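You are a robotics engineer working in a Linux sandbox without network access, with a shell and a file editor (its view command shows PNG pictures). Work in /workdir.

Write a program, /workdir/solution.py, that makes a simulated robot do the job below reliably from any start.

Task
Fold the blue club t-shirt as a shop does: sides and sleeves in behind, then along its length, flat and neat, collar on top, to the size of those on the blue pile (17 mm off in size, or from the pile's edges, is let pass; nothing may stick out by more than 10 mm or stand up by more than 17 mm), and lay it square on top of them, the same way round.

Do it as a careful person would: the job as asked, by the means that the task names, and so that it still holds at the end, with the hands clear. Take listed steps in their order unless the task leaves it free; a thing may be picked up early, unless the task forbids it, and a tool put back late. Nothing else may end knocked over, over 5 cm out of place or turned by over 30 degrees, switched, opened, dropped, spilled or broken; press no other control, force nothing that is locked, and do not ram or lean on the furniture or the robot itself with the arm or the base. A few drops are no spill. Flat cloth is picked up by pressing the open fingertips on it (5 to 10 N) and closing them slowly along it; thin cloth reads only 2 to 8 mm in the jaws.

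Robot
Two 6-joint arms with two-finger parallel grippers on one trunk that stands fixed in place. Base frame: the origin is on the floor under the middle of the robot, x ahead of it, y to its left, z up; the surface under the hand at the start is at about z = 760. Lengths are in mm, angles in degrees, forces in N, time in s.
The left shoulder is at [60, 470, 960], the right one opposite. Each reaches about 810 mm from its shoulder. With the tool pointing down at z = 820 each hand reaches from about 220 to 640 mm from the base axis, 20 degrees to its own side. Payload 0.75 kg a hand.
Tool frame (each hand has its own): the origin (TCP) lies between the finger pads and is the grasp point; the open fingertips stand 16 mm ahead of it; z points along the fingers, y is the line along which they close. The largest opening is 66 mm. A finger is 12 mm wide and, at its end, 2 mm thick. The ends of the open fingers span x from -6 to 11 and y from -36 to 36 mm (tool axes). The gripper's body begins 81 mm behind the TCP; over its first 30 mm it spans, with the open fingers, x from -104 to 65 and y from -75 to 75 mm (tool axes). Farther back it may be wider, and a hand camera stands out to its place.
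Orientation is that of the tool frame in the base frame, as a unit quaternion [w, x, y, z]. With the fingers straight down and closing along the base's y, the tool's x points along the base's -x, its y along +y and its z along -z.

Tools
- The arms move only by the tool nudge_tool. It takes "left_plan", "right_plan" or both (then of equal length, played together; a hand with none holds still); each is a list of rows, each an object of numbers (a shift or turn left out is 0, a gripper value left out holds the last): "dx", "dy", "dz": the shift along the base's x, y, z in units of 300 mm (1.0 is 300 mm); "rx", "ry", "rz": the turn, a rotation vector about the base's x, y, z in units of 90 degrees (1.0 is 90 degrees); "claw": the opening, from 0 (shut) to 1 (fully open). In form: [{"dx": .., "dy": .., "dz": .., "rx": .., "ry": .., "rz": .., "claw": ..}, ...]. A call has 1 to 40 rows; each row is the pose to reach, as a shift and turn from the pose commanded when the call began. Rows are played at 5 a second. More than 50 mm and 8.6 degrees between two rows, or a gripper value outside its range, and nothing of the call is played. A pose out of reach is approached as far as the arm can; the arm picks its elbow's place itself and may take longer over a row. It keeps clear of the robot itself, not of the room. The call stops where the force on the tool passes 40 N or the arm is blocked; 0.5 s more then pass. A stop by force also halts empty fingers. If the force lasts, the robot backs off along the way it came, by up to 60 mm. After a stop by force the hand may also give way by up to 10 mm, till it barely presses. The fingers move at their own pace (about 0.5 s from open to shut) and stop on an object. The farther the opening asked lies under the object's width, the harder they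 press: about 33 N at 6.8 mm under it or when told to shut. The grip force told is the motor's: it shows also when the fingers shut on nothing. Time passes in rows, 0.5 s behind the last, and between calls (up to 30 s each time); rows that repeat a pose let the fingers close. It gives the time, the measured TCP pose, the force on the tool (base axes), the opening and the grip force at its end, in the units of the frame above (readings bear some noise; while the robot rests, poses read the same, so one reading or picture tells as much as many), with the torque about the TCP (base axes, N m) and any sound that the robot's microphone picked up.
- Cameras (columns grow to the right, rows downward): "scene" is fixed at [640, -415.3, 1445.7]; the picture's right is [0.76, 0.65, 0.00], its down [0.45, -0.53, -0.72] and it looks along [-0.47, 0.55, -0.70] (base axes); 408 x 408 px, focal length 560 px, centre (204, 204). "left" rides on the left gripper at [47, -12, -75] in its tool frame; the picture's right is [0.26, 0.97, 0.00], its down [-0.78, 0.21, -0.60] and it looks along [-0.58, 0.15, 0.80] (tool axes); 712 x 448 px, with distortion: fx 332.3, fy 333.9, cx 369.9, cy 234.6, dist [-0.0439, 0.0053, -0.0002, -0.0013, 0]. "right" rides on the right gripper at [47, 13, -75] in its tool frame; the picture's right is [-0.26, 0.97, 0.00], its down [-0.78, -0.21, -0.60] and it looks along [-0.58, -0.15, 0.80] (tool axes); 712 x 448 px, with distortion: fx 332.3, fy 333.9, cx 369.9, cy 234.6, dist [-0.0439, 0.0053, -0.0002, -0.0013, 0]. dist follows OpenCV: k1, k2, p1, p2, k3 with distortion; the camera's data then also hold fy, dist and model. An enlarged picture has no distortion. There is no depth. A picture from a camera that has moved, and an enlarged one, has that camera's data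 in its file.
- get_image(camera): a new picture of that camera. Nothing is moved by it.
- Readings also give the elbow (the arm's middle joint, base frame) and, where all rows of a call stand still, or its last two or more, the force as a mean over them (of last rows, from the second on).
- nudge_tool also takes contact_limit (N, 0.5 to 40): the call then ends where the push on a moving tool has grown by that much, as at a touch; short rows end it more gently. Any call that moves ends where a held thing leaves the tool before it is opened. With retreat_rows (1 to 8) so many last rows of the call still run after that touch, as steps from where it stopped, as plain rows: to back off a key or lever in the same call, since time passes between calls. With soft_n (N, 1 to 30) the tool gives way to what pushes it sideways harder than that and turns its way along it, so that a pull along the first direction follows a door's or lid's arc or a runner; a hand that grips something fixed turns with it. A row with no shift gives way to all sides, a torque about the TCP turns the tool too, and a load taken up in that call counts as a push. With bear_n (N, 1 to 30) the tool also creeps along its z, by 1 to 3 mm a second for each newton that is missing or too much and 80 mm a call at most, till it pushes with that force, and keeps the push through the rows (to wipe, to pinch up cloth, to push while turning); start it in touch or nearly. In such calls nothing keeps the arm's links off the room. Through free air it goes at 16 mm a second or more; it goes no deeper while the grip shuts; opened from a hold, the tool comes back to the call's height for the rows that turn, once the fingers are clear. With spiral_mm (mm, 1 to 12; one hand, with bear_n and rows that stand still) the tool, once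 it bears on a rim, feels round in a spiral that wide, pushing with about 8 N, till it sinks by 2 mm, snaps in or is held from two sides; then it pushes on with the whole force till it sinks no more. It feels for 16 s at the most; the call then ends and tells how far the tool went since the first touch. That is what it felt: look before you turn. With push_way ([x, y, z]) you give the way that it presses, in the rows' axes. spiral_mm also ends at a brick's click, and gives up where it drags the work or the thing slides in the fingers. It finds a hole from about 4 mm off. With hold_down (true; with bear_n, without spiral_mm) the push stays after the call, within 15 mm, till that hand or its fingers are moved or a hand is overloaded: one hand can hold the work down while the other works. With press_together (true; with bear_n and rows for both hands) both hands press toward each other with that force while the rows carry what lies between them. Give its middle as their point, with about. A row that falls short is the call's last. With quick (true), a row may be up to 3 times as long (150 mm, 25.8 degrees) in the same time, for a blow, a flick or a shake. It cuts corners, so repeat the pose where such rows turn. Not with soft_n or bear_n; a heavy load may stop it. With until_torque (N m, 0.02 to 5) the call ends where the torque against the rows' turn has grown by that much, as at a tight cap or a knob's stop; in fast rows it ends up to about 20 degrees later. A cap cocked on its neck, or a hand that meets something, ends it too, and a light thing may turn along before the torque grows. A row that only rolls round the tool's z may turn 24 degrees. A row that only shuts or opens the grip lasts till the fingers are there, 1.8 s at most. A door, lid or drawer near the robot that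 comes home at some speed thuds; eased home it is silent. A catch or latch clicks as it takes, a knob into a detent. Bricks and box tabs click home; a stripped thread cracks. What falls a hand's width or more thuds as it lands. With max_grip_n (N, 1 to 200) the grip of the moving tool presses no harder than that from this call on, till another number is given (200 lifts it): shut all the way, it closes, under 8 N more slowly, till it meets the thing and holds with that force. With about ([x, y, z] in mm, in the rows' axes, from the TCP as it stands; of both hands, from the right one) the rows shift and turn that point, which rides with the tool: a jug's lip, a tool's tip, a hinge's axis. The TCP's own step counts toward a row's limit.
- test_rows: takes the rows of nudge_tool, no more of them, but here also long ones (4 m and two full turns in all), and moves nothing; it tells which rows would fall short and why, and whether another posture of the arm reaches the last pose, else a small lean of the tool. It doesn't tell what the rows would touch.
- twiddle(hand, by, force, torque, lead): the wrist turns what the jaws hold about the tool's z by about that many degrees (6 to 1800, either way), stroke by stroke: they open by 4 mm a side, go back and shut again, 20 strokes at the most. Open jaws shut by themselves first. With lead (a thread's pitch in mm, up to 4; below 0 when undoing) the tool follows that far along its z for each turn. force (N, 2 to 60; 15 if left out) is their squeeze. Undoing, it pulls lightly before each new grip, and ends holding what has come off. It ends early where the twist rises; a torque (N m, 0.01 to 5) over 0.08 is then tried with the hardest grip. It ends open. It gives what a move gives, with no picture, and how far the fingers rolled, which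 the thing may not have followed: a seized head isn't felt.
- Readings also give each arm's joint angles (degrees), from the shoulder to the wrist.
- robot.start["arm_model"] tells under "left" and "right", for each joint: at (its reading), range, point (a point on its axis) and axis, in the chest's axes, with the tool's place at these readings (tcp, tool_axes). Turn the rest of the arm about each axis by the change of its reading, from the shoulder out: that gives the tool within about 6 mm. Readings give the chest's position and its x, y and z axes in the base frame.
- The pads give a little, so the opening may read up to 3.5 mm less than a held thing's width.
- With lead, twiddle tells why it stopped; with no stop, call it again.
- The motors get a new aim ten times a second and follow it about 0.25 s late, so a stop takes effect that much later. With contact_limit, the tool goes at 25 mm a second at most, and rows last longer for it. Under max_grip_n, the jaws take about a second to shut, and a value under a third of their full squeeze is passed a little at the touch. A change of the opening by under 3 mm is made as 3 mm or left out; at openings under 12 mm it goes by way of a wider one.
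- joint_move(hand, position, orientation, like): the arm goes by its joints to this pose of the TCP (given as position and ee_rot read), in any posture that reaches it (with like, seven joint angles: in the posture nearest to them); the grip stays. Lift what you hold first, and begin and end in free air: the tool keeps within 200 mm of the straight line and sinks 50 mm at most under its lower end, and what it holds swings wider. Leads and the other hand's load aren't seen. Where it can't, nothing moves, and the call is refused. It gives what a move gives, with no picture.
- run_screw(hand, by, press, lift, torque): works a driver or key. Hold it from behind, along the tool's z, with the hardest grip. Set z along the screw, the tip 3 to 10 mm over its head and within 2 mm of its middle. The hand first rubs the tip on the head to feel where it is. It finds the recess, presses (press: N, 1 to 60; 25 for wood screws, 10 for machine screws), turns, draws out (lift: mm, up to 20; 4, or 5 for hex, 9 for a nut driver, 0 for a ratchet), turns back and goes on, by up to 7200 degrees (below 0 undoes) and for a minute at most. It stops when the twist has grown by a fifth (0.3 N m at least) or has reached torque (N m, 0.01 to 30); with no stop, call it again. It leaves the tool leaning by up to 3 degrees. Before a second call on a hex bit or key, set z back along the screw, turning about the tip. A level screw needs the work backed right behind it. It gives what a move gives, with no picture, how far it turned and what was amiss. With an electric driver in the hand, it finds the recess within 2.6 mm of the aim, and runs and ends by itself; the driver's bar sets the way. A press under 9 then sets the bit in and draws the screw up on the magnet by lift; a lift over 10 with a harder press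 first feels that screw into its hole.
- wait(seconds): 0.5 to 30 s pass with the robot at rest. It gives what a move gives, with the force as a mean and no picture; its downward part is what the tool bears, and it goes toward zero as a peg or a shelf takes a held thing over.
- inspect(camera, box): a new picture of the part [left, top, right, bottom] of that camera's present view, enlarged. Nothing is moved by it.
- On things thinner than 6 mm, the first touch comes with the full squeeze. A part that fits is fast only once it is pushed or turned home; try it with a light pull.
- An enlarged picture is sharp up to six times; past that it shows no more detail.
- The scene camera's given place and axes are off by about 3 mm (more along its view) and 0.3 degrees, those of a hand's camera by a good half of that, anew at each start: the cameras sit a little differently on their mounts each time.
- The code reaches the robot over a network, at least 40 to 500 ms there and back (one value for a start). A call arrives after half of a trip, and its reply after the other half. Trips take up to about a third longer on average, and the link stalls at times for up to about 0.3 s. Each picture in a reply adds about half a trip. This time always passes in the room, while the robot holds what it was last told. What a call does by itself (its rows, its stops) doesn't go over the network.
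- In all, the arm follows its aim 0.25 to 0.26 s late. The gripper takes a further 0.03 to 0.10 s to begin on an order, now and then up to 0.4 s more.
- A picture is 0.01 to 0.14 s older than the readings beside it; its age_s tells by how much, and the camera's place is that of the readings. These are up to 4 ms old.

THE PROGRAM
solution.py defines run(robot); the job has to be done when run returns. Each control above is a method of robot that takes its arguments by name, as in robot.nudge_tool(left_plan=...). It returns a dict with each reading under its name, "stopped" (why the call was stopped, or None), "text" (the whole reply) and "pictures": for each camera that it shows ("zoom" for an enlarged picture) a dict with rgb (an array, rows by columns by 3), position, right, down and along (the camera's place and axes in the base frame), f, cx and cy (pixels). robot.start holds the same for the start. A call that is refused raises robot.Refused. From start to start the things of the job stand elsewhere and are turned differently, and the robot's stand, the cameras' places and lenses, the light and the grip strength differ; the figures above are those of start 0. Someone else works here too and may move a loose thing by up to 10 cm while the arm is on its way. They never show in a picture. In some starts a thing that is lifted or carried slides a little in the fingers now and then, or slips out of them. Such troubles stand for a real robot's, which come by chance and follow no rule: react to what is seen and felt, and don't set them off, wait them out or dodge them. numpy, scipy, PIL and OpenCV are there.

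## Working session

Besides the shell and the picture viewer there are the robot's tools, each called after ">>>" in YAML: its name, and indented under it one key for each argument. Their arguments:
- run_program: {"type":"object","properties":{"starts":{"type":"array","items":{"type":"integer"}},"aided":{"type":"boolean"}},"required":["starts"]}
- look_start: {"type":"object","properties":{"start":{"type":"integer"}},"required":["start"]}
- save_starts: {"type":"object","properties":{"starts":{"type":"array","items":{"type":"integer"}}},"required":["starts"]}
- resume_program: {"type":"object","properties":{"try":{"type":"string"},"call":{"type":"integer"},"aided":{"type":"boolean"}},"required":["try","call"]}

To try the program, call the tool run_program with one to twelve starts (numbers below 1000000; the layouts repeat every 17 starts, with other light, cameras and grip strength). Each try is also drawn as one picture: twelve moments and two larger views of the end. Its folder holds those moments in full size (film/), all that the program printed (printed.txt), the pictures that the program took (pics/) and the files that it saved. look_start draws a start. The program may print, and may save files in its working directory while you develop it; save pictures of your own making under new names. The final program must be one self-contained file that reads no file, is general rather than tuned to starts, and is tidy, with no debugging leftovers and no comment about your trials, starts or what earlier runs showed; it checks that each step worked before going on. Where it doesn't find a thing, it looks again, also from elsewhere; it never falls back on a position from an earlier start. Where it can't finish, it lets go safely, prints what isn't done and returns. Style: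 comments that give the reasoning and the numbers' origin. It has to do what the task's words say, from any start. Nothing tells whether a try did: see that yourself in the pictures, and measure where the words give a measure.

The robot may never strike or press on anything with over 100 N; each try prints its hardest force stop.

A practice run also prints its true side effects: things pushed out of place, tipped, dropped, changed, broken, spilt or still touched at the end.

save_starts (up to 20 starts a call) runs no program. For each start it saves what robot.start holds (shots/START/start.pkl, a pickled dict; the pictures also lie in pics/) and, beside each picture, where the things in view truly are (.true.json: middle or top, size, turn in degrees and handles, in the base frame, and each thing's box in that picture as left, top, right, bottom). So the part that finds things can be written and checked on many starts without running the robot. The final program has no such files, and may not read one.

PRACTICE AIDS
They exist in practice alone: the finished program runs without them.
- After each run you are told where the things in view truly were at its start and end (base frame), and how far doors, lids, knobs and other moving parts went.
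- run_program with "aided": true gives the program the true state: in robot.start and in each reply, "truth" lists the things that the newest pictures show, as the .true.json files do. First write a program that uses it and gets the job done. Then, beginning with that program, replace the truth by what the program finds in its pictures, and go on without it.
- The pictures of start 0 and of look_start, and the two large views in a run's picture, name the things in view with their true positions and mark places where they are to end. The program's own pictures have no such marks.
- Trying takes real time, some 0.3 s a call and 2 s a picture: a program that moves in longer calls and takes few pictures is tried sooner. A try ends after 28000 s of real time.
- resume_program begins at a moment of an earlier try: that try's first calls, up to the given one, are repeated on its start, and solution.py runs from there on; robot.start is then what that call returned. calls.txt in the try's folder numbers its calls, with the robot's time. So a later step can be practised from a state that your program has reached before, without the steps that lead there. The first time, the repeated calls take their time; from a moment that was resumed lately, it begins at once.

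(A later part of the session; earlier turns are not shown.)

```bash
cd /workdir && cat xlib.py; cat st.sh; ls; cat t38.py; cat fake.py | head -80
```

```text
def pile_truth():
    T=sorted([t for t in _LOG['truth'] or [] if t['name'].startswith('folded')],key=lambda t:-t['centre'][2])
    return [(np.array(t['centre'][:2]),t['yaw']+90,t['tilt'],t['centre'][2]) for t in T]
def snapshot(b,name,marks=(),lines=(),state=True):
    """top picture + views + resumable state"""
    s=b.sight; t=shirt_truth(); name='%04d_%s'%(_LOG['clock'],name)
    tm=(t['own_corners']+[t['neck']]) if t else []
    if t: print(name,'truth',np.array(tm).tolist(),'top',t['top_z'],'open',t['lies_open'])
    im,_=top_view(s.views,6); im=np.ascontiguousarray(im[...,::-1])
    for c in cv2.findContours(s.cloth.astype(np.uint8),cv2.RETR_EXTERNAL,cv2.CHAIN_APPROX_SIMPLE)[0]: cv2.polylines(im,[c],True,(0,255,255),1)
    for l in lines: cv2.polylines(im,[np.int32(np.round(to_cells(np.array(l))))],True,(255,0,255),1)
    for k,p in enumerate(tm): cv2.circle(im,tuple(np.int32(np.round(to_cells(np.array(p))))),3,[(0,255,0),(0,255,255),(255,0,255),(255,255,0),(255,255,255)][k%5],-1)
    for p in marks: cv2.drawMarker(im,tuple(np.int32(np.round(to_cells(np.array(p))))),(0,0,255),cv2.MARKER_CROSS,9,2)
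    r0=int((b.edge-70-150)/CELL); im=np.ascontiguousarray(im[r0:r0+400,110:760][::-1,::-1])
    cv2.putText(im,f"{start_no()} {name} e={b.edge:.0f} t={_LOG['clock']:.0f}",(4,392),0,0.6,(0,255,255),1)
    cv2.imwrite(name+'.png',im)
    dump_views(name,s.views,edge=b.edge,pile=(b.pile.origin,b.pile.angle))
    if state:
        rig=b.rig
        d=dict(sum=rig.map.sum,weight=rig.map.weight,model=_LOG['model'],calls=_LOG.get('calls',0),edge=b.edge,more=dict(loaded=b.loaded,home=b.home,lines=b.lines),pile=(b.pile.origin,b.pile.angle),views=[v.__dict__ for v in s.views],truth=_LOG['truth'],
               arms={h:dict(a.__dict__,aim=a.aim.__dict__,pile=None) for h,a in rig.arms.items()})
        pickle.dump(d,open(name+'.pkl','wb')); print('state',name,'after call',d['calls'])
def new_bench(robot,path=None,cls=None):
    robot=Spy(robot); cls=cls or Bench
    if path is None:
        _LOG['model']={k:robot.start[k] for k in ('arm_model','chest position')}
        b=cls(robot); b.look_round(); return b
    d=pickle.load(open(path,'rb')); _LOG['model']=d['model']; _LOG['calls']=d['calls']; _LOG['truth']=d['truth']
    st=dict(robot.start)
    if 'left_position' not in st: st=dict(robot.wait(seconds=0.5))
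    st.update(d['model']); robot.start=st
    b=cls.__new__(cls); b.rig=rig=Rig(robot); b.edge=d['edge']; b.loaded=False; b.__dict__.update(d.get('more',{})); _LOG['clock']=rig.clock=st['clock']
    rig.map=TableMap.__new__(TableMap); rig.map.sum,rig.map.weight=d['sum'],d['weight']
    for h,a in d['arms'].items(): rig.arms[h].__dict__.update(a); rig.arms[h].aim=Pose(**a['aim'])
    b.set_pile(Frame(*d['pile'])); V=[]
    for x in d['views']: v=View.__new__(View); v.__dict__.update(x); V.append(v)
    b.sight=Sight(V,b.pile)
    return b
def zoom(b,name,p,half=230):
    v=View(b.rig.robot.start['pictures']['scene'],'scene') if 'scene' in b.rig.robot.start.get('pictures',{}) else View(b.rig.robot.get_image(camera='scene')['pictures']['scene'],'scene')
    c=v.project(np.array(p,float)); r=half*560/norm(np.array(p)-v.place)
    c=np.clip(c,r,408-r) if r<204 else np.array([204,204]); r=min(r,204)
    im=b.rig.robot.inspect(camera='scene',box=[int(c[0]-r),int(c[1]-r),int(c[0]+r),int(c[1]+r)])['pictures']['zoom']['rgb']
    im=np.ascontiguousarray(np.asarray(im)[...,::-1]); cv2.putText(im,f"{start_no()} {name}",(4,im.shape[0]-8),0,0.8,(0,255,255),2); cv2.imwrite('z_'+name+'.png',im)
def dbg_hang(b,name,p=None,half=170):
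    if p is None: p=np.mean([b.rig.pose(h).tip for h in HANDS],0); p[2]=(p[2]+TABLE_Z+20)/2
    name='%04d_%s'%(_LOG['clock'],name); zoom(b,name,p,half)
    t=shirt_truth()
    if t: print(name,'own',np.array(t['own_corners']+[t['neck']]).astype(int).tolist(),'top',t['top_z'],'w',[b.rig.arms[h].opening for h in HANDS])
def dbg_trouble(e):
    print('TROUBLE t=%d'%_LOG['clock'],repr(e))
    if not isinstance(e,Trouble):
        import traceback; print(traceback.format_exc())
def shirt_report(b,name):
    t=shirt_truth()
    if not t: return
    F=Frame(*pile_truth()[0][:2])
    print(name,'pile',pile_truth(),'seen',pose_of(b.pile),'home',b.home); print(name,'corners',F.local(np.array(t['corners'])).round().tolist(),'own',F.local(np.array(t['own_corners'])).round().tolist(),'neck',F.local(np.array(t['neck'])),'top',t['top_z']-802)
def exam_report(b,V):
    name='%04d_exam'%_LOG['clock']; dump_views(name,V,edge=b.edge,pile=(b.pile.origin,b.pile.angle)); F=b.pile; top=-1
    try:
        S=Stacked(V,F); top=S.height
        print('EXAM',name,'reach',S.reach,'tags',S.tags,'h',S.height,'cork',S.cork,'askew',S.askew and round(S.askew,1),'far',[round(S.farthest(w)) for w in SIDES],'located',[int(v.located) for v in V])
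    except Trouble as e: print('EXAM',name,e)
    t=shirt_truth(); shirt_report(b,name)
    if t: F=Frame(*pile_truth()[0][:2]); top=t['top_z']-802
    im,_=top_view(V[:2],62); im=np.ascontiguousarray(im[...,::-1])
    M=np.float32([to_cells(F((150,150))),to_cells(F((150,-150))),to_cells(F((-150,150)))])
    im=cv2.warpAffine(im,cv2.getAffineTransform(M,np.float32([(0,0),(450,0),(0,450)])),(450,450),flags=cv2.INTER_CUBIC)
    cv2.rectangle(im,(int(1.5*(150-94.5)),int(1.5*(150-114.5))),(int(1.5*(150+94.5)),int(1.5*(150+114.5))),(0,255,255),1)
    cv2.putText(im,f"{start_no()} {name} top={top:.0f}",(4,442),0,0.6,(0,255,255),2)
    c=at(b.pile.origin,55); R=[]
    for v in (V[2],V[4]):
        a=unit(c-v.place); r=unit(np.cross(a,UP)); dn=np.cross(a,r); X,Y=np.meshgrid(np.linspace(-170,170,450),np.linspace(-85,85,225))
        R.append(cv2.remap(v.rgb,np.float32(v.project(c+X[...,None]*r+Y[...,None]*dn)),None,cv2.INTER_CUBIC)[...,::-1])
    cv2.imwrite(name+'.png',np.hstack([im,np.vstack(R)]))
    if len(V)==5 and b.rig.map is not None: snapshot(b,'onpile')
#!/bin/bash
cd /workdir; date; for d in $(ls -d runs/$1_start* | sort -V); do echo "${d#runs/}: $(grep -h '^[a-z0-9_]* truth\|^TROUBLE\|^EXAM\|^Not done\|^home corners' $d/log.txt | grep -v onpile | sed 's/ truth.*//; s/ corners.*//; s/^EXAM //; s/ reach.*//; s/^TROUBLE t=[0-9]* Trouble//; s/^0*//' | cut -c1-90 | tr '\n' ' ')"; echo; done
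crop.py
exp.py
fake.py
lib0.py
mk.sh
mont.py
o0.py
off.py
old
old_c_arm.py
old_c_arm2.py
old_xlib.py
pics
probe.py
runs
seq.py
shots
solution.py
src
st.sh
start0
t1.py
t10.py
t11.py
t12.py
t13.py
t14.py
t15.py
t16.py
t17.py
t18.py
t19.py
t2.py
t20.py
t21.py
t22.py
t23.py
t24.py
t25.py
t26.py
t27.py
t28.py
t29.py
t3.py
t30.py
t31.py
t32.py
t33.py
t34.py
t35.py
t36.py
t37.py
t38.py
t4.py
t5.py
t6.py
t7.py
t8.py
t9.py
t_body.py
t_body2.py
t_lag.py
t_map.py
t_reach.py
t_survey.py
v
xlib.py
exec(open('off.py').read())
res=pickle.load(open('runs/049_start1/body.pkl','rb'))
for facing,y,h,lean,P,text in res:
    m=re.search(r"row (\d+): ([^;]*); short by ([\d.]+)",text)
    if not m: print(facing,y,h,lean,'none'); continue
    i=int(m.group(1))-1; tip,ax=P[i]
    body=tip+BODY@ax.T; w=tip-ax[:,2]*216; k=np.argmin(body[:,0])
    print(facing,y,h,lean,'x',tip[0],m.group(2)[:28],m.group(3),'wrist',w[[0,2]],'body',body[k][[0,2]], 'first' if i==0 else '')
# offline: a perfect robot, to check paths
exec(open('off.py').read())
exec(open('src/dbg.py').read().split('import builtins')[0]); exec(open('xlib.py').read())
class Fake:
    Refused=ZeroDivisionError
        d=pickle.load(open(path,'rb')); s.st={'clock':0,'text':'','stopped':None}
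        for h in HANDS:
            a=d['arms'][h]; s.put(h,a['tcp'],a['axes'],66)
        s.start=dict(s.st); s.rows=0
    def put(s,h,p,ax,w):
        x,y,z,q=Rotation.from_matrix(ax).as_quat(); s.st.update({h+'_position':np.round(p,1).tolist(),h+'_ee_rot':[q,x,y,z],h+'_grip_width':w,h+'_joint angles':[0]*7,h+'_ft_force':0})
    def nudge_tool(s,**k):
        worst={}; T={}
        for h in HANDS:
            if h+'_plan' in k:
                a=B.rig.arms[h]; T[h]=[]
                for r in k[h+'_plan']:
                    p=a.aim.tip+300*np.array([r['dx'],r['dy'],r['dz']]); ax=rot(np.array([r['rx'],r['ry'],r['rz']])*np.pi/2)@a.aim.axes
                    T[h].append((p+ax@TIP,ax)); worst[h]=min(worst.get(h,99),round(float(a.spare(p+ax@TIP,ax[None])[0]),1))
                w=r.get('claw'); s.put(h,p,ax,s.st[h+'_grip_width'] if w is None else max(w*66,3))
        g=min(gaps(l[0],l[1][None],r[0],r[1][None])[0,0] for l,r in zip(T['left'],T['right'])) if len(T)==2 else 999
        n=len(next(iter(T.values()))); s.st['clock']+=0.2*n+0.7
        s.st['text']='spare %s gap %d '%(worst,g)+' '.join('%s f%d l%d'%(h[0],Pose(*T[h][-1]).facing(),np.degrees(np.arccos(min(1,-T[h][-1][1][2,2])))) for h in T)
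        return dict(s.st)
def fake(path):
    global B,PLAY,dbg_hang,snapshot,dump_views,exam_report,shirt_report
    PLAY=PLAY*0; dump_views=dbg_hang=snapshot=exam_report=shirt_report=lambda *a,**k:None
    B=b=new_bench(Fake(path),path,Stacker)
    for a in b.rig.arms.values(): a.sightings=[]; a.offset=a.rest=np.zeros(6); a.strain=np.zeros(3); a.aim=Pose(a.tcp,a.axes)
    b.rig.look=lambda h:b.sight.views[0]; Sight.agrees=lambda *a:True
    b.survey=lambda *a:b.rig.go(outlook(OVER_SHIRT,0.9*max(0.0,b.edge-240)))
    b.look=lambda h:[]; b.see_pile=lambda:b.rig.go({'left':b.rig.arms['left'].gaze(at(b.pile.origin,42),-40,-15,420)})
    return b
```

```bash
cd /workdir && for d in $(ls -d runs/048_start* runs/047_start* | sort -V); do echo "== $d"; grep -v '^   #' $d/log.txt | grep 'DBG pushed\|DBG low \|DBG pile \[\|DBG pile None\|^home pile' | cut -c1-170; done | head -220; python3 t38.py
```

```text
== runs/047_start1
DBG pile [424.9 166.4  -1.8] [(array([427., 165.]), -2.0, 0, 791.0), (array([436., 175.]), -2.0, 0, 770.0)]
DBG low True [418.   29.5 813.4] 3.0 4.3
DBG low True [419.8  36.9 779.3] 3.0 3.6
DBG low True [428.9 123.  759.8] 3.0 -0.8
DBG low True [435.  195.5 766.6] 3.0 0.2
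DBG low True [429.2 253.2 769.3] 3.0 -0.1
DBG pushed 90.0 180.0 21.599999999999998 [396.7 344.2  19.8] done 1.0
DBG pile [394.7 349.8  19.8] [(array([402., 347.]), 21.0, 0, 791.0), (array([412., 350.]), 21.0, 0, 770.0)]
DBG low True [342.4 473.7 818.4] 7.2 -0.5
DBG low True [343.7 472.7 785.1] 7.2 -0.4
DBG low True [361.9 434.2 768. ] 7.2 0.0
DBG pushed 270.0 10.0 0.6 [398.1 340.4  20.4] done 1.0
DBG pile [396.1 346.   20.4] [(array([403., 343.]), 20.0, 0, 791.0), (array([413., 348.]), 20.0, 0, 770.0)]
DBG low True [247.  296.7 820.2] 7.6 0.7
DBG low True [250.6 298.  786.7] 7.6 0.5
DBG low False [336.2 307.4 765.1] 7.6 0.3
DBG pushed 0.0 50.0 9.0 [441.4 367.1  29.4] done 1.0
DBG pile [433.6 362.7  29.4] [(array([441., 361.]), 31.0, 0, 791.0), (array([444., 360.]), 29.0, 0, 770.0)]
home pile [(array([441., 361.]), 31.0, 0, 791.0), (array([444., 360.]), 29.0, 0, 770.0)] seen [433.6 362.7  29.4] home [443.  362.   29.5]
== runs/048_start17
DBG pile [568.8 218.2   1.2] [(array([572., 216.]), 1.0, 0, 791.0), (array([582., 219.]), -2.0, 0, 770.0)]
DBG low True [718.1 227.9 808.9] 3.0 -10.6
DBG low True [716.  224.2 778.5] 3.0 -10.3
DBG low True [616.6 223.4 766.4] 3.0 -6.1
DBG low False [542.5 214.2 774. ] 3.0 -2.0
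DBG pushed 180.0 140.0 0.0 [428.9 215.3   1.2] done 1.0
DBG pile [411.4 195.1   5.2] [(array([409., 192.]), 5.0, 0, 791.0), (array([427., 202.]), 1.0, 0, 770.0)]
DBG pile [410.4 194.9   5.1] [(array([409., 192.]), 5.0, 0, 791.0), (array([427., 202.]), 1.0, 0, 770.0)]
DBG low True [252.8 186.3 818.3] 7.6 0.2
DBG low False [257.5 182.8 789.6] 7.6 -0.1
DBG low False [342.7 172.7 764.8] 7.6 0.2
DBG pushed 0.0 50.0 9.0 [459.7 203.2  14.1] done 1.0
DBG pile [452.7 203.2  15.3] [(array([455., 200.]), 15.0, 0, 791.0), (array([460., 215.]), 10.0, 0, 770.0)]
DBG low True [299.4 165.9 816.6] 8.4 0.0
DBG low True [303.4 163.4 787. ] 8.4 -0.4
DBG low False [384.1 193.6 767.1] 8.4 -0.1
DBG low False [452.1 217.3 767.5] 8.4 -0.1
DBG pushed 0.0 120.0 -14.399999999999999 [571.5 220.2   0.9] done 1.0
DBG pile [565.8 214.3   3.8] [(array([570., 211.]), 4.0, 0, 791.0), (array([574., 220.]), -1.0, 0, 770.0)]
home pile [(array([570., 211.]), 4.0, 0, 791.0), (array([574., 220.]), -1.0, 0, 770.0)] seen [565.8 214.3   3.8] home [568.8 218.2   1.2]
== runs/048_start19
DBG pile [503.4 417.1  25.7] [(array([505., 417.]), 25.0, 0, 791.0), (array([513., 423.]), 22.0, 0, 770.0)]
DBG low True [636.2 488.2 813.3] 3.0 -4.9
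DBG low True [636.5 481.7 781.4] 3.0 -4.5
DBG low True [572.8 431.1 768.2] 3.0 -0.1
DBG low False [523.4 396.6 762.4] 3.0 0.1
DBG pushed 180.0 100.0 -24.0 [406.3 393.4   1.7] done 1.0
DBG pile [397.  387.9   4.9] [(array([397., 386.]), 5.0, 0, 791.0), (array([408., 393.]), 2.0, 0, 770.0)]
DBG low True [377.9 520.6 819.5] 6.8 -0.4
DBG low True [380.5 520.1 786.2] 6.8 -0.7
DBG low False [394.4 411.9 768.6] 6.8 0.1
DBG low False [402.3 333.7 766.5] 6.8 0.1
DBG low False [407.1 257.8 764.9] 6.8 -0.1
DBG pushed 270.0 230.0 0.0 [416.7 158.8   4.9] done 1.0
DBG pile [418.3 165.4   5.2] [(array([419., 163.]), 5.0, 0, 791.0), (array([431., 166.]), 2.0, 0, 770.0)]
DBG pile [418.4 165.5   5.2] [(array([419., 163.]), 4.0, 0, 791.0), (array([431., 166.]), 2.0, 0, 770.0)]
DBG low True [423.9  35.7 812.8] 3.0 4.1
DBG low True [423.7  35.4 779.7] 3.0 4.1
DBG low True [417.8 141.2 763.2] 3.0 -0.3
DBG low True [411.1 213.9 765.6] 3.0 0.0
DBG low True [407.1 285.9 768.4] 3.0 0.0
DBG pushed 90.0 220.0 0.0 [398.4 384.6   5.2] done 1.0
DBG pile [403.6 384.1   7.5] [(array([404., 383.]), 7.0, 0, 791.0), (array([413., 391.]), 7.0, 0, 770.0)]
DBG low True [248.7 363.3 820.5] 8.9 0.1
DBG low True [247.7 367.  787.8] 8.9 -0.1
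DBG low False [336.1 359.6 766. ] 8.9 0.2
DBG low False [390.6 362.2 765.4] 8.9 0.4
DBG pushed 0.0 100.0 18.0 [499.4 412.6  25.5] done 1.0
DBG pile [495.3 407.2  27.2] [(array([497., 407.]), 26.0, 0, 791.0), (array([500., 406.]), 26.0, 0, 770.0)]
home pile [(array([497., 407.]), 26.0, 0, 791.0), (array([500., 406.]), 26.0, 0, 770.0)] seen [495.3 407.2  27.2] home [503.4 417.1  25.7]
== runs/048_start20
home pile [(array([452., 415.]), -2.0, 0, 791.0)] seen [448.1 414.   -2.5] home None
== runs/048_start21
DBG pile [461.8 294.  -27.1] [(array([464., 293.]), -27.0, 0, 791.0), (array([473., 297.]), -30.0, 0, 770.0)]
DBG low True [514.4 417.5 816.1] 5.5 -0.8
DBG low True [518.8 413.5 785.1] 5.5 -0.3
DBG low False [460.6 326.2 765.4] 5.5 0.1
DBG low False [427.6 256.9 765.1] 5.5 -0.1
DBG pushed 270.0 140.0 25.200000000000003 [426.7 158.4  -1.9] done 1.0
DBG pile [421.1 161.2  -1.6] [(array([424., 160.]), -2.0, 0, 791.0), (array([434., 157.]), -5.0, 0, 770.0)]
DBG low True [410.7  29.6 808.7] 3.0 4.2
DBG low True [414.8  32.1 779.9] 3.0 3.9
DBG low True [400.8 134.  766.7] 3.0 -0.3
DBG low True [410.7 208.8 766.1] 3.0 0.1
DBG pushed 90.0 140.0 -25.200000000000003 [455.3 296.9 -26.8] done 1.0
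DBG pile [455.3 296.9 -23.8] [(array([454., 296.]), -23.0, 0, 791.0), (array([461., 297.]), -25.0, 0, 770.0)]
home pile [(array([454., 296.]), -23.0, 0, 791.0), (array([461., 297.]), -25.0, 0, 770.0)] seen [455.3 296.9 -23.8] home [461.8 294.  -27.1]
== runs/048_start22
DBG pile [490.6 456.9   4.1] [(array([492., 453.]), 4.0, 0, 791.0), (array([504., 459.]), 1.0, 0, 770.0)]
DBG low True [639.2 471.8 813.9] 3.0 -1.3
DBG low True [641.  469.1 783.3] 3.0 -1.1
DBG low True [559.4 453.2 764.1] 3.0 0.4
DBG pushed 180.0 50.0 -6.0 [440.6 455.9  -1.9] done 1.0
DBG pile [430.6 450.    0.2] [(array([431., 446.]), 0.0, 0, 791.0), (array([441., 450.]), -2.0, 0, 770.0)]
DBG low True [426.5 586.1 819.2] 5.9 -0.2
DBG low True [424.9 583.  786.3] 5.9 -0.1
DBG low False [428.8 491.1 765.6] 5.9 -0.4
DBG low False [431.3 414.5 766.6] 5.9 0.2
DBG low False [431.4 336.2 765.4] 5.9 0.0
DBG low False [432.1 258.3 765. ] 5.9 0.1
DBG pushed 270.0 290.0 0.0 [431.6 160.    0.2] done 1.0
DBG pile [430.9 166.4  -1.5] [(array([433., 163.]), -2.0, 0, 791.0), (array([443., 159.]), -3.0, 0, 770.0)]
DBG low True [421.4  39.  807.5] 3.0 5.0
DBG low True [422.7  38.1 778.2] 3.0 4.7
DBG low True [424.9 124.7 764.8] 3.0 0.0
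DBG low True [431.  201.4 766.1] 3.0 0.1
DBG low True [434.3 279.1 770.2] 3.0 0.3
DBG low True [440.3 345.9 777.7] 3.0 1.0
DBG pushed 90.0 290.0 0.0 [438.4 456.3  -1.5] done 1.0
DBG pile [456.2 449.8  -1.5] [(array([449., 442.]), -1.0, 0, 791.0), (array([458., 437.]), -2.0, 0, 770.0)]
DBG low True [298.2 454.2 821.2] 10.0 -0.3
DBG low True [299.9 454.9 787.5] 10.0 0.1
DBG low False [366.1 442.8 767.7] 10.0 0.8
DBG pushed 0.0 30.0 5.3999999999999995 [486.2 450.5   3.9] done 1.0
DBG pile [492.  453.9   3.9] [(array([486., 444.]), 3.0, 0, 791.0), (array([490., 445.]), 3.0, 0, 770.0)]
home pile [(array([486., 444.]), 3.0, 0, 791.0), (array([490., 445.]), 3.0, 0, 770.0)] seen [492.  453.9   3.9] home [490.6 456.9   4.1]
== runs/048_start23
DBG pile [428.6 361.4  -1.7] [(array([427., 360.]), -2.0, 0, 791.0), (array([437., 361.]), -5.0, 0, 770.0)]
DBG low True [419.1 497.9 818.6] 6.2 -0.6
DBG low True [427.6 494.2 786.6] 6.2 -0.3
DBG low False [431.4 409.3 767.2] 6.2 0.1
DBG low False [432.2 332.  771.6] 6.2 0.5
DBG low False [435.3 294.1 767.8] 6.2 0.3
DBG pushed 270.0 180.0 0.0 [423.4 181.4  -1.7] done 1.0
DBG pile [428.6 195.2  -1.2] [(array([427., 194.]), -1.0, 0, 791.0), (array([437., 193.]), -4.0, 0, 770.0)]
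DBG low True [419.6  64.3 811.8] 3.0 1.6
DBG low True [424.5  63.8 781.8] 3.0 1.8
DBG low True [418.4 142.5 768.4] 3.0 0.0
DBG low True [429.9 206.4 769. ] 3.0 0.3
DBG low True [431.8 264.  768.1] 3.0 0.3
DBG pushed 90.0 170.0 0.0 [432.  365.2  -1.2] done 1.0
DBG pile [447.1 370.9   1.8] [(array([441., 364.]), 2.0, 0, 791.0), (array([451., 366.]), 1.0, 0, 770.0)]
home pile [(array([441., 364.]), 2.0, 0, 791.0), (array([451., 366.]), 1.0, 0, 770.0)] seen [447.1 370.9   1.8] home [428.6 361.4  -1.7]
== runs/048_start24
DBG pile [472.6 195.  -12.7] [(array([476., 192.]), -13.0, 0, 791.0), (array([485., 191.]), -16.0, 0, 770.0)]
home pile [(array([476., 192.]), -13.0, 0, 791.0)] seen [472.6 195.  -12.7] home None
== runs/048_start26
DBG pile [472.9 310.6 -23.5] [(array([474., 309.]), -24.0, 0, 791.0), (array([483., 314.]), -26.0, 0, 770.0)]
DBG low True [517.3 433.1 818.2] 5.7 -0.3
DBG low True [524.1 432.2 789.3] 5.7 0.4
DBG low False [481.  357.5 764.3] 5.7 -0.1
DBG low False [448.9 286.8 764.3] 5.7 -0.2
DBG low False [431.  234.5 764.4] 5.7 -0.3
DBG pushed 270.0 180.0 21.599999999999998 [433.5 135.   -1.9] done 1.0
DBG pile [427.1 137.7  -2.8] [(array([428., 137.]), -4.0, 0, 791.0), (array([439., 132.]), -6.0, 0, 770.0)]
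DBG low True [415.5   5.1 813.8] 3.0 6.4
DBG low True [418.4   9.9 779. ] 3.0 5.9
DBG low True [412.2  94.4 766.9] 3.0 -0.4
DBG low True [418.9 167.2 767.8] 3.0 -0.1
DBG low True [429.4 222.1 768.6] 3.0 -0.0
DBG pushed 90.0 180.0 -21.599999999999998 [469.6 312.6 -24.4] done 1.0
DBG pile [476.5 306.1 -21.4] [(array([472., 309.]), -24.0, 0, 791.0), (array([480., 307.]), -24.0, 0, 770.0)]
home pile [(array([472., 309.]), -24.0, 0, 791.0), (array([480., 307.]), -24.0, 0, 770.0)] seen [476.5 306.1 -21.4] home [472.9 310.6 -23.5]
== runs/048_start29
DBG pile [484.8 258.   18.9] [(array([488., 257.]), 18.0, 0, 791.0), (array([497., 267.]), 16.0, 0, 770.0)]
DBG pile [484.6 257.8  19.1] [(array([488., 257.]), 18.0, 0, 791.0), (array([497., 267.]), 16.0, 0, 770.0)]
home pile [(array([488., 257.]), 18.0, 0, 791.0)] seen [484.6 257.8  19.1] home None
== runs/048_start30
DBG pile [588.9 355.3  26.6] [(array([594., 359.]), 26.0, 0, 791.0), (array([601., 364.]), 23.0, 0, 770.0)]
DBG low True [720.5 428.5 813.1] 3.0 -11.8
DBG low True [718.5 424.9 778.1] 3.0 -11.3
DBG low True [658.7 377.2 777.1] 3.0 -5.8
DBG low True [589.1 317.6 779.8] 3.0 -1.4
DBG pushed 180.0 120.0 -28.799999999999997 [471.6 329.9  -2.2] done 1.0
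DBG pile [462.9 281.3  20.2] [(array([461., 283.]), 19.0, 0, 791.0), (array([493., 295.]), 25.0, 0, 770.0)]
DBG low True [411.4 408.4 816.4] 7.4 -0.5
DBG low True [411.1 406.  786.5] 7.4 -0.6
DBG low False [467.5 311.3 766.1] 7.4 -0.2
DBG low False [492.1 243.3 763.8] 7.4 -0.2
DBG pushed 270.0 140.0 -25.200000000000003 [481.4 142.5  -5. ] done 1.0
DBG pile [497.2 147.1  -8.7] [(array([488., 151.]), -11.0, 0, 791.0), (array([522., 142.]), -8.0, 0, 770.0)]
DBG low True [340.4 174.6 816.1] 9.7 0.6
DBG low True [344.  171.3 787.4] 9.7 0.0
DBG low True [415.4 173.8 766.7] 9.7 -0.1
DBG low False [477.7 178.5 766.3] 9.7 -0.1
DBG pushed 0.0 90.0 -21.599999999999998 [582.  117.  -30.3] done 1.0
DBG pile [578.3 122.6 -30.3] [(array([580., 126.]), -34.0, 0, 791.0), (array([585., 130.]), -27.0, 0, 770.0)]
DBG low True [507.6   6.7 812.9] 3.0 12.3
DBG low True [504.4   9.2 778.4] 3.0 11.5
DBG low True [570.3  79.8 772.9] 3.0 12.5
DBG low True [627.  181.9 771.9] 3.0 11.9
DBG low True [634.1 265.5 772.1] 3.0 8.5
DBG pushed 90.0 230.0 55.199999999999996 [589.3 352.4  24.9] done 1.0
DBG pile None [(array([708., 371.]), -34.0, 0, 791.0), (array([684., 314.]), -35.0, 0, 770.0)]
DBG pile [599.9 258.1  36.9] [(array([708., 371.]), -34.0, 0, 791.0), (array([684., 314.]), -35.0, 0, 770.0)]
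DBG low True [670.1 153.9 810.8] 3.0 10.8
DBG low True [675.3 155.1 782.8] 3.0 11.1
DBG low True [631.9 201.9 773. ] 3.0 7.9
DBG low True [606.5 254.8 775.1] 3.0 5.2
DBG pushed 90.0 90.0 0.0 [546.  330.1  36.9] done 1.0
DBG pile None [(array([708., 379.]), -39.0, 0, 791.0), (array([679., 323.]), -40.0, 0, 770.0)]
DBG pile [518.9 216.1  30.9] [(array([708., 379.]), -39.0, 0, 791.0), (array([679., 323.]), -40.0, 0, 770.0)]
DBG low True [580.2 101.6 814.4] 3.0 7.6
DBG low True [582.3 106.5 780.5] 3.0 7.4
DBG low True [530.3 172.3 772.4] 3.0 2.4
DBG low True [497.4 221.2 760.8] 3.0 -0.1
DBG pushed 90.0 110.0 -19.799999999999997 [479.6 318.8  11.1] done 1.0
DBG pile None [(array([708., 379.]), -39.0, 0, 791.0), (array([679., 323.]), -40.0, 0, 770.0)]
DBG pile None [(array([708., 379.]), -39.0, 0, 791.0), (array([679., 323.]), -40.0, 0, 770.0)]
DBG pile None [(array([708., 379.]), -39.0, 0, 791.0), (array([679., 323.]), -40.0, 0, 770.0)]
DBG pile None [(array([708., 379.]), -39.0, 0, 791.0), (array([679., 323.]), -40.0, 0, 770.0)]
DBG pile None [(array([708., 379.]), -39.0, 0, 791.0), (array([679., 323.]), -40.0, 0, 770.0)]
DBG pile None [(array([708., 379.]), -39.0, 0, 791.0), (array([679., 323.]), -40.0, 0, 770.0)]
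== runs/048_start32
DBG pile [564.7 256.5  -4.7] [(array([566., 252.]), -5.0, 0, 791.0), (array([576., 250.]), -8.0, 0, 770.0)]
DBG low True [712.2 247.8 807.9] 3.0 -6.7
DBG low True [713.3 246.1 780.7] 3.0 -6.6
DBG low True [653.7 250.  766.9] 3.0 -4.2
DBG low True [600.5 243.4 768.7] 3.0 -2.6
DBG pushed 180.0 80.0 -4.8 [485.3 266.4  -9.5] done 1.0
DBG pile [466.7 254.4  -6.3] [(array([464., 250.]), -5.0, 0, 791.0), (array([480., 249.]), -11.0, 0, 770.0)]
DBG low True [473.1 390.3 816.6] 6.4 -0.9
DBG low True [476.6 387.8 786.8] 6.4 -0.6
DBG low False [462.9 306.9 764.9] 6.4 -0.2
DBG pushed 270.0 50.0 6.0 [463.9 204.4  -0.3] done 1.0
DBG pile [463.  206.1   0.7] [(array([461., 201.]), 2.0, 0, 791.0), (array([477., 206.]), -4.0, 0, 770.0)]
DBG low True [457.4 340.1 814.4] 7.3 -0.5
DBG low True [457.6 340.1 784.7] 7.3 -0.4
DBG low False [464.8 237.3 767. ] 7.3 0.0
-178 -30 0 0 x 202.0 the arm would meet the robot 6.0 wrist [202. 976.] body [ 94.7 857. ] 
-178 -30 0 12 x 214.0 the arm would meet the robot 7.0 wrist [169.1 971.3] body [ 80.9 869.7] 
-178 -30 0 24 x 322.0 the arm would meet the robot 7.0 wrist [234.1 957.3] body [169.  839.7] 
-178 -30 0 36 x 346.0 the arm would meet the robot 3.0 wrist [219.  934.7] body [179.8 806.1] 
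-178 -30 25 0 x 190.0 the arm would meet the robot 8.0 wrist [ 190. 1001.] body [ 82.7 882. ] 
-178 -30 25 12 x 202.0 the arm would meet the robot 9.0 wrist [157.1 996.3] body [ 68.9 894.7] 
-178 -30 25 24 x 220.0 the arm would meet the robot 8.0 wrist [132.1 982.3] body [ 67.  864.7] 
-178 -30 25 36 x 346.0 the arm would meet the robot 4.0 wrist [219.  959.7] body [179.8 831.1] 
-178 -30 56 0 x 184.0 the arm would meet the robot 3.0 wrist [ 184. 1032.] body [ 76.7 913. ] 
-178 -30 56 12 x 184.0 the arm would meet the robot 7.0 wrist [ 139.1 1027.3] body [ 50.9 925.7] 
-178 -30 56 24 x 190.0 the arm would meet the robot 7.0 wrist [ 102.1 1013.3] body [ 37.  895.7] 
-178 -30 56 36 x 202.0 the arm would meet the robot 4.0 wrist [ 75.  990.7] body [ 35.8 862.1] 
-178 -30 120 0 none
-178 -30 120 12 none
-178 -30 120 24 none
-178 -30 120 36 none
-178 20 0 0 x 202.0 the arm would meet the robot 6.0 wrist [202. 976.] body [ 94.7 857. ] 
-178 20 0 12 x 214.0 the arm would meet the robot 7.0 wrist [169.1 971.3] body [ 80.9 869.7] 
-178 20 0 24 x 322.0 the arm would meet the robot 7.0 wrist [234.1 957.3] body [169.  839.7] 
-178 20 0 36 x 346.0 the arm would meet the robot 3.0 wrist [219.  934.7] body [179.8 806.1] 
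-178 20 25 0 x 190.0 the arm would meet the robot 8.0 wrist [ 190. 1001.] body [ 82.7 882. ] 
-178 20 25 12 x 202.0 the arm would meet the robot 9.0 wrist [157.1 996.3] body [ 68.9 894.7] 
-178 20 25 24 x 220.0 the arm would meet the robot 8.0 wrist [132.1 982.3] body [ 67.  864.7] 
-178 20 25 36 x 346.0 the arm would meet the robot 4.0 wrist [219.  959.7] body [179.8 831.1] 
-178 20 56 0 none
-178 20 56 12 x 184.0 the arm would meet the robot 7.0 wrist [ 139.1 1027.3] body [ 50.9 925.7] 
-178 20 56 24 x 190.0 the arm would meet the robot 7.0 wrist [ 102.1 1013.3] body [ 37.  895.7] 
-178 20 56 36 x 202.0 the arm would meet the robot 4.0 wrist [ 75.  990.7] body [ 35.8 862.1] 
-178 20 120 0 none
-178 20 120 12 none
-178 20 120 24 none
-178 20 120 36 none
-178 200 0 0 x 202.0 the arm would meet the robot 5.0 wrist [202. 976.] body [ 94.7 857. ] 
-178 200 0 12 x 214.0 the arm would meet the robot 7.0 wrist [169.1 971.3] body [ 80.9 869.7] 
-178 200 0 24 x 322.0 the arm would meet the robot 7.0 wrist [234.1 957.3] body [169.  839.7] 
-178 200 0 36 x 346.0 the arm would meet the robot 4.0 wrist [219.  934.7] body [179.8 806.1] 
-178 200 25 0 x 190.0 the arm would meet the robot 9.0 wrist [ 190. 1001.] body [ 82.7 882. ] 
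-178 200 25 12 x 208.0 the arm would meet the robot 3.0 wrist [163.1 996.3] body [ 74.9 894.7] 
-178 200 25 24 x 220.0 the arm would meet the robot 6.0 wrist [132.1 982.3] body [ 67.  864.7] 
-178 200 25 36 x 346.0 the arm would meet the robot 4.0 wrist [219.  959.7] body [179.8 831.1] 
-178 200 56 0 x 184.0 the arm would meet the robot 4.0 wrist [ 184. 1032.] body [ 76.7 913. ] 
-178 200 56 12 x 184.0 the arm would meet the robot 7.0 wrist [ 139.1 1027.3] body [ 50.9 925.7] 
-178 200 56 24 x 190.0 the arm would meet the robot 7.0 wrist [ 102.1 1013.3] body [ 37.  895.7] 
-178 200 56 36 x 202.0 the arm would meet the robot 4.0 wrist [ 75.  990.7] body [ 35.8 862.1] 
-178 200 120 0 none
-178 200 120 12 none
-178 200 120 24 none
-178 200 120 36 none
-135 -30 0 0 x 220.0 the arm would meet the robot 7.0 wrist [220. 976.] body [116.8 857. ] 
-135 -30 0 20 x 268.0 the arm would meet the robot 4.0 wrist [194.1 963. ] body [124.8 851.5] 
-135 -30 0 36 x 328.0 the arm would meet the robot 6.0 wrist [201.  934.7] body [165.1 808.5] 
-135 -30 25 0 x 208.0 the arm would meet the robot 9.0 wrist [ 208. 1001.] body [104.8 882. ] 
-135 -30 25 20 x 238.0 the arm would meet the robot 6.0 wrist [164.1 988. ] body [ 94.8 876.5] 
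-135 -30 25 36 x 310.0 the arm would meet the robot 7.0 wrist [183.  959.7] body [147.1 833.5] 
-135 -30 56 0 x 196.0 the arm would meet the robot 4.0 wrist [ 196. 1032.] body [ 92.8 913. ] 
-135 -30 56 20 x 202.0 the arm would meet the robot 9.0 wrist [ 128.1 1019. ] body [ 58.8 907.5] 
-135 -30 56 36 x 232.0 the arm would meet the robot 6.0 wrist [105.  990.7] body [ 69.1 864.5] 
-135 -30 120 0 none
-135 -30 120 20 none
-135 -30 120 36 none
-135 20 0 0 x 220.0 the arm would meet the robot 6.0 wrist [220. 976.] body [116.8 857. ] 
-135 20 0 20 x 268.0 the arm would meet the robot 4.0 wrist [194.1 963. ] body [124.8 851.5] 
-135 20 0 36 x 328.0 the arm would meet the robot 6.0 wrist [201.  934.7] body [165.1 808.5] 
-135 20 25 0 x 208.0 the arm would meet the robot 8.0 wrist [ 208. 1001.] body [104.8 882. ] 
-135 20 25 20 x 238.0 the arm would meet the robot 6.0 wrist [164.1 988. ] body [ 94.8 876.5] 
-135 20 25 36 x 310.0 the arm would meet the robot 7.0 wrist [183.  959.7] body [147.1 833.5] 
-135 20 56 0 x 196.0 the arm would meet the robot 3.0 wrist [ 196. 1032.] body [ 92.8 913. ] 
-135 20 56 20 x 202.0 the arm would meet the robot 9.0 wrist [ 128.1 1019. ] body [ 58.8 907.5] 
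-135 20 56 36 x 232.0 the arm would meet the robot 6.0 wrist [105.  990.7] body [ 69.1 864.5] 
-135 20 120 0 none
-135 20 120 20 none
-135 20 120 36 none
-135 200 0 0 x 220.0 the arm would meet the robot 6.0 wrist [220. 976.] body [116.8 857. ] 
-135 200 0 20 x 268.0 the arm would meet the robot 4.0 wrist [194.1 963. ] body [124.8 851.5] 
-135 200 0 36 x 328.0 the arm would meet the robot 6.0 wrist [201.  934.7] body [165.1 808.5] 
-135 200 25 0 x 208.0 the arm would meet the robot 8.0 wrist [ 208. 1001.] body [104.8 882. ] 
-135 200 25 20 x 238.0 the arm would meet the robot 6.0 wrist [164.1 988. ] body [ 94.8 876.5] 
-135 200 25 36 x 310.0 the arm would meet the robot 7.0 wrist [183.  959.7] body [147.1 833.5] 
-135 200 56 0 x 196.0 the arm would meet the robot 3.0 wrist [ 196. 1032.] body [ 92.8 913. ] 
-135 200 56 20 x 208.0 the arm would meet the robot 4.0 wrist [ 134.1 1019. ] body [ 64.8 907.5] 
-135 200 56 36 x 232.0 the arm would meet the robot 6.0 wrist [105.  990.7] body [ 69.1 864.5] 
-135 200 120 0 none
-135 200 120 20 none
-135 200 120 36 none
-90 -30 0 0 x 214.0 the arm would meet the robot 5.0 wrist [214. 976.] body [139. 857.] 
-90 -30 0 20 x 274.0 the arm would meet the robot 6.0 wrist [200.1 963. ] body [157.4 861.2] 
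-90 -30 0 35 x 298.0 the arm would meet the robot 6.0 wrist [174.1 936.9] body [159.1 827.6] 
-90 -30 0 45 x 304.0 the arm would meet the robot 7.0 wrist [151.3 912.7] body [155.5 802.4] 
-90 -30 25 0 x 208.0 the arm would meet the robot 6.0 wrist [ 208. 1001.] body [133. 882.] 
-90 -30 25 20 x 232.0 the arm would meet the robot 4.0 wrist [158.1 988. ] body [115.4 886.2] 
-90 -30 25 35 x 292.0 the arm would meet the robot 6.0 wrist [168.1 961.9] body [153.1 852.6] 
-90 -30 25 45 x 304.0 the arm would meet the robot 7.0 wrist [151.3 937.7] body [155.5 827.4] 
-90 -30 56 0 x 196.0 the arm would meet the robot 4.0 wrist [ 196. 1032.] body [121. 913.] 
-90 -30 56 20 x 202.0 the arm would meet the robot 9.0 wrist [ 128.1 1019. ] body [ 85.4 917.2] 
-90 -30 56 35 x 226.0 the arm would meet the robot 4.0 wrist [102.1 992.9] body [ 87.1 883.6] 
-90 -30 56 45 x 292.0 the arm would meet the robot 3.0 wrist [139.3 968.7] body [143.5 858.4] 
-90 -30 120 0 none
-90 -30 120 20 none
-90 -30 120 35 none
-90 -30 120 45 none
-90 20 0 0 x 214.0 the arm would meet the robot 4.0 wrist [214. 976.] body [139. 857.] 
-90 20 0 20 x 274.0 the arm would meet the robot 6.0 wrist [200.1 963. ] body [157.4 861.2] 
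-90 20 0 35 x 298.0 the arm would meet the robot 6.0 wrist [174.1 936.9] body [159.1 827.6] 
-90 20 0 45 x 304.0 the arm would meet the robot 7.0 wrist [151.3 912.7] body [155.5 802.4] 
-90 20 25 0 x 208.0 the arm would meet the robot 5.0 wrist [ 208. 1001.] body [133. 882.] 
-90 20 25 20 x 232.0 the arm would meet the robot 4.0 wrist [158.1 988. ] body [115.4 886.2] 
-90 20 25 35 x 292.0 the arm would meet the robot 6.0 wrist [168.1 961.9] body [153.1 852.6] 
-90 20 25 45 x 304.0 the arm would meet the robot 7.0 wrist [151.3 937.7] body [155.5 827.4] 
-90 20 56 0 x 196.0 the arm would meet the robot 4.0 wrist [ 196. 1032.] body [121. 913.] 
-90 20 56 20 x 202.0 the arm would meet the robot 9.0 wrist [ 128.1 1019. ] body [ 85.4 917.2] 
-90 20 56 35 x 226.0 the arm would meet the robot 4.0 wrist [102.1 992.9] body [ 87.1 883.6] 
-90 20 56 45 x 292.0 the arm would meet the robot 3.0 wrist [139.3 968.7] body [143.5 858.4] 
-90 20 120 0 none
-90 20 120 20 none
-90 20 120 35 none
-90 20 120 45 none
-90 200 0 0 x 214.0 the arm would meet the robot 5.0 wrist [214. 976.] body [139. 857.] 
-90 200 0 20 x 274.0 the arm would meet the robot 8.0 wrist [200.1 963. ] body [157.4 861.2] 
-90 200 0 35 x 298.0 the arm would meet the robot 7.0 wrist [174.1 936.9] body [159.1 827.6] 
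-90 200 0 45 x 304.0 the arm would meet the robot 8.0 wrist [151.3 912.7] body [155.5 802.4] 
-90 200 25 0 x 208.0 the arm would meet the robot 5.0 wrist [ 208. 1001.] body [133. 882.] 
-90 200 25 20 x 232.0 the arm would meet the robot 5.0 wrist [158.1 988. ] body [115.4 886.2] 
-90 200 25 35 x 292.0 the arm would meet the robot 7.0 wrist [168.1 961.9] body [153.1 852.6] 
-90 200 25 45 x 304.0 the arm would meet the robot 7.0 wrist [151.3 937.7] body [155.5 827.4] 
-90 200 56 0 x 196.0 the arm would meet the robot 4.0 wrist [ 196. 1032.] body [121. 913.] 
-90 200 56 20 x 208.0 the arm would meet the robot 3.0 wrist [ 134.1 1019. ] body [ 91.4 917.2] 
-90 200 56 35 x 220.0 the arm would meet the robot 8.0 wrist [ 96.1 992.9] body [ 81.1 883.6] 
-90 200 56 45 x 292.0 the arm would meet the robot 3.0 wrist [139.3 968.7] body [143.5 858.4] 
-90 200 120 0 none
-90 200 120 20 none
-90 200 120 35 none
-90 200 120 45 none
0 -30 0 0 x 196.0 the arm would meet the robot 7.0 wrist [196. 976.] body [133. 857.] 
0 -30 0 24 x 268.0 the arm would meet the robot 8.0 wrist [180.1 957.3] body [155.5 857.7] 
0 -30 0 36 x 280.0 the arm would meet the robot 6.0 wrist [153.  934.7] body [149.7 832.2] 
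0 -30 0 48 x 286.0 the arm would meet the robot 8.0 wrist [125.5 904.5] body [143.5 803.5] 
0 -30 25 0 x 184.0 the arm would meet the robot 8.0 wrist [ 184. 1001.] body [121. 882.] 
0 -30 25 24 x 220.0 the arm would meet the robot 5.0 wrist [132.1 982.3] body [107.5 882.7] 
0 -30 25 36 x 280.0 the arm would meet the robot 7.0 wrist [153.  959.7] body [149.7 857.2] 
0 -30 25 48 x 286.0 the arm would meet the robot 8.0 wrist [125.5 929.5] body [143.5 828.5] 
0 -30 56 0 none
0 -30 56 24 x 190.0 the arm would meet the robot 4.0 wrist [ 102.1 1013.3] body [ 77.5 913.7] 
0 -30 56 36 x 196.0 the arm would meet the robot 5.0 wrist [ 69.  990.7] body [ 65.7 888.2] 
0 -30 56 48 x 208.0 the arm would meet the robot 5.0 wrist [ 47.5 960.5] body [ 65.5 859.5] 
0 -30 120 0 none
0 -30 120 24 none
0 -30 120 36 none
0 -30 120 48 none
0 20 0 0 x 196.0 the arm would meet the robot 7.0 wrist [196. 976.] body [133. 857.] 
0 20 0 24 x 268.0 the arm would meet the robot 8.0 wrist [180.1 957.3] body [155.5 857.7] 
0 20 0 36 x 280.0 the arm would meet the robot 6.0 wrist [153.  934.7] body [149.7 832.2] 
0 20 0 48 x 286.0 the arm would meet the robot 8.0 wrist [125.5 904.5] body [143.5 803.5] 
0 20 25 0 x 184.0 the arm would meet the robot 9.0 wrist [ 184. 1001.] body [121. 882.] 
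0 20 25 24 x 220.0 the arm would meet the robot 5.0 wrist [132.1 982.3] body [107.5 882.7] 
0 20 25 36 x 280.0 the arm would meet the robot 7.0 wrist [153.  959.7] body [149.7 857.2] 
0 20 25 48 x 286.0 the arm would meet the robot 8.0 wrist [125.5 929.5] body [143.5 828.5] 
0 20 56 0 none
0 20 56 24 x 190.0 the arm would meet the robot 4.0 wrist [ 102.1 1013.3] body [ 77.5 913.7] 
0 20 56 36 x 196.0 the arm would meet the robot 5.0 wrist [ 69.  990.7] body [ 65.7 888.2] 
0 20 56 48 x 208.0 the arm would meet the robot 5.0 wrist [ 47.5 960.5] body [ 65.5 859.5] 
0 20 120 0 none
0 20 120 24 none
0 20 120 36 none
0 20 120 48 none
0 200 0 0 x 196.0 the arm would meet the robot 8.0 wrist [196. 976.] body [133. 857.] 
0 200 0 24 x 268.0 the arm would meet the robot 8.0 wrist [180.1 957.3] body [155.5 857.7] 
0 200 0 36 x 280.0 the arm would meet the robot 6.0 wrist [153.  934.7] body [149.7 832.2] 
0 200 25 0 x 190.0 the arm would meet the robot 3.0 wrist [ 190. 1001.] body [127. 882.] 
0 200 25 24 x 214.0 the arm would meet the robot 9.0 wrist [126.1 982.3] body [101.5 882.7] 
0 200 25 36 x 280.0 the arm would meet the robot 6.0 wrist [153.  959.7] body [149.7 857.2] 
0 200 25 48 x 286.0 the arm would meet the robot 8.0 wrist [125.5 929.5] body [143.5 828.5] 
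0 200 56 0 none
0 200 56 24 x 190.0 the arm would meet the robot 4.0 wrist [ 102.1 1013.3] body [ 77.5 913.7] 
0 200 56 36 x 196.0 the arm would meet the robot 4.0 wrist [ 69.  990.7] body [ 65.7 888.2] 
0 200 56 48 x 208.0 the arm would meet the robot 5.0 wrist [ 47.5 960.5] body [ 65.5 859.5] 
0 200 120 0 none
0 200 120 24 none
0 200 120 36 none
0 200 120 48 none
```

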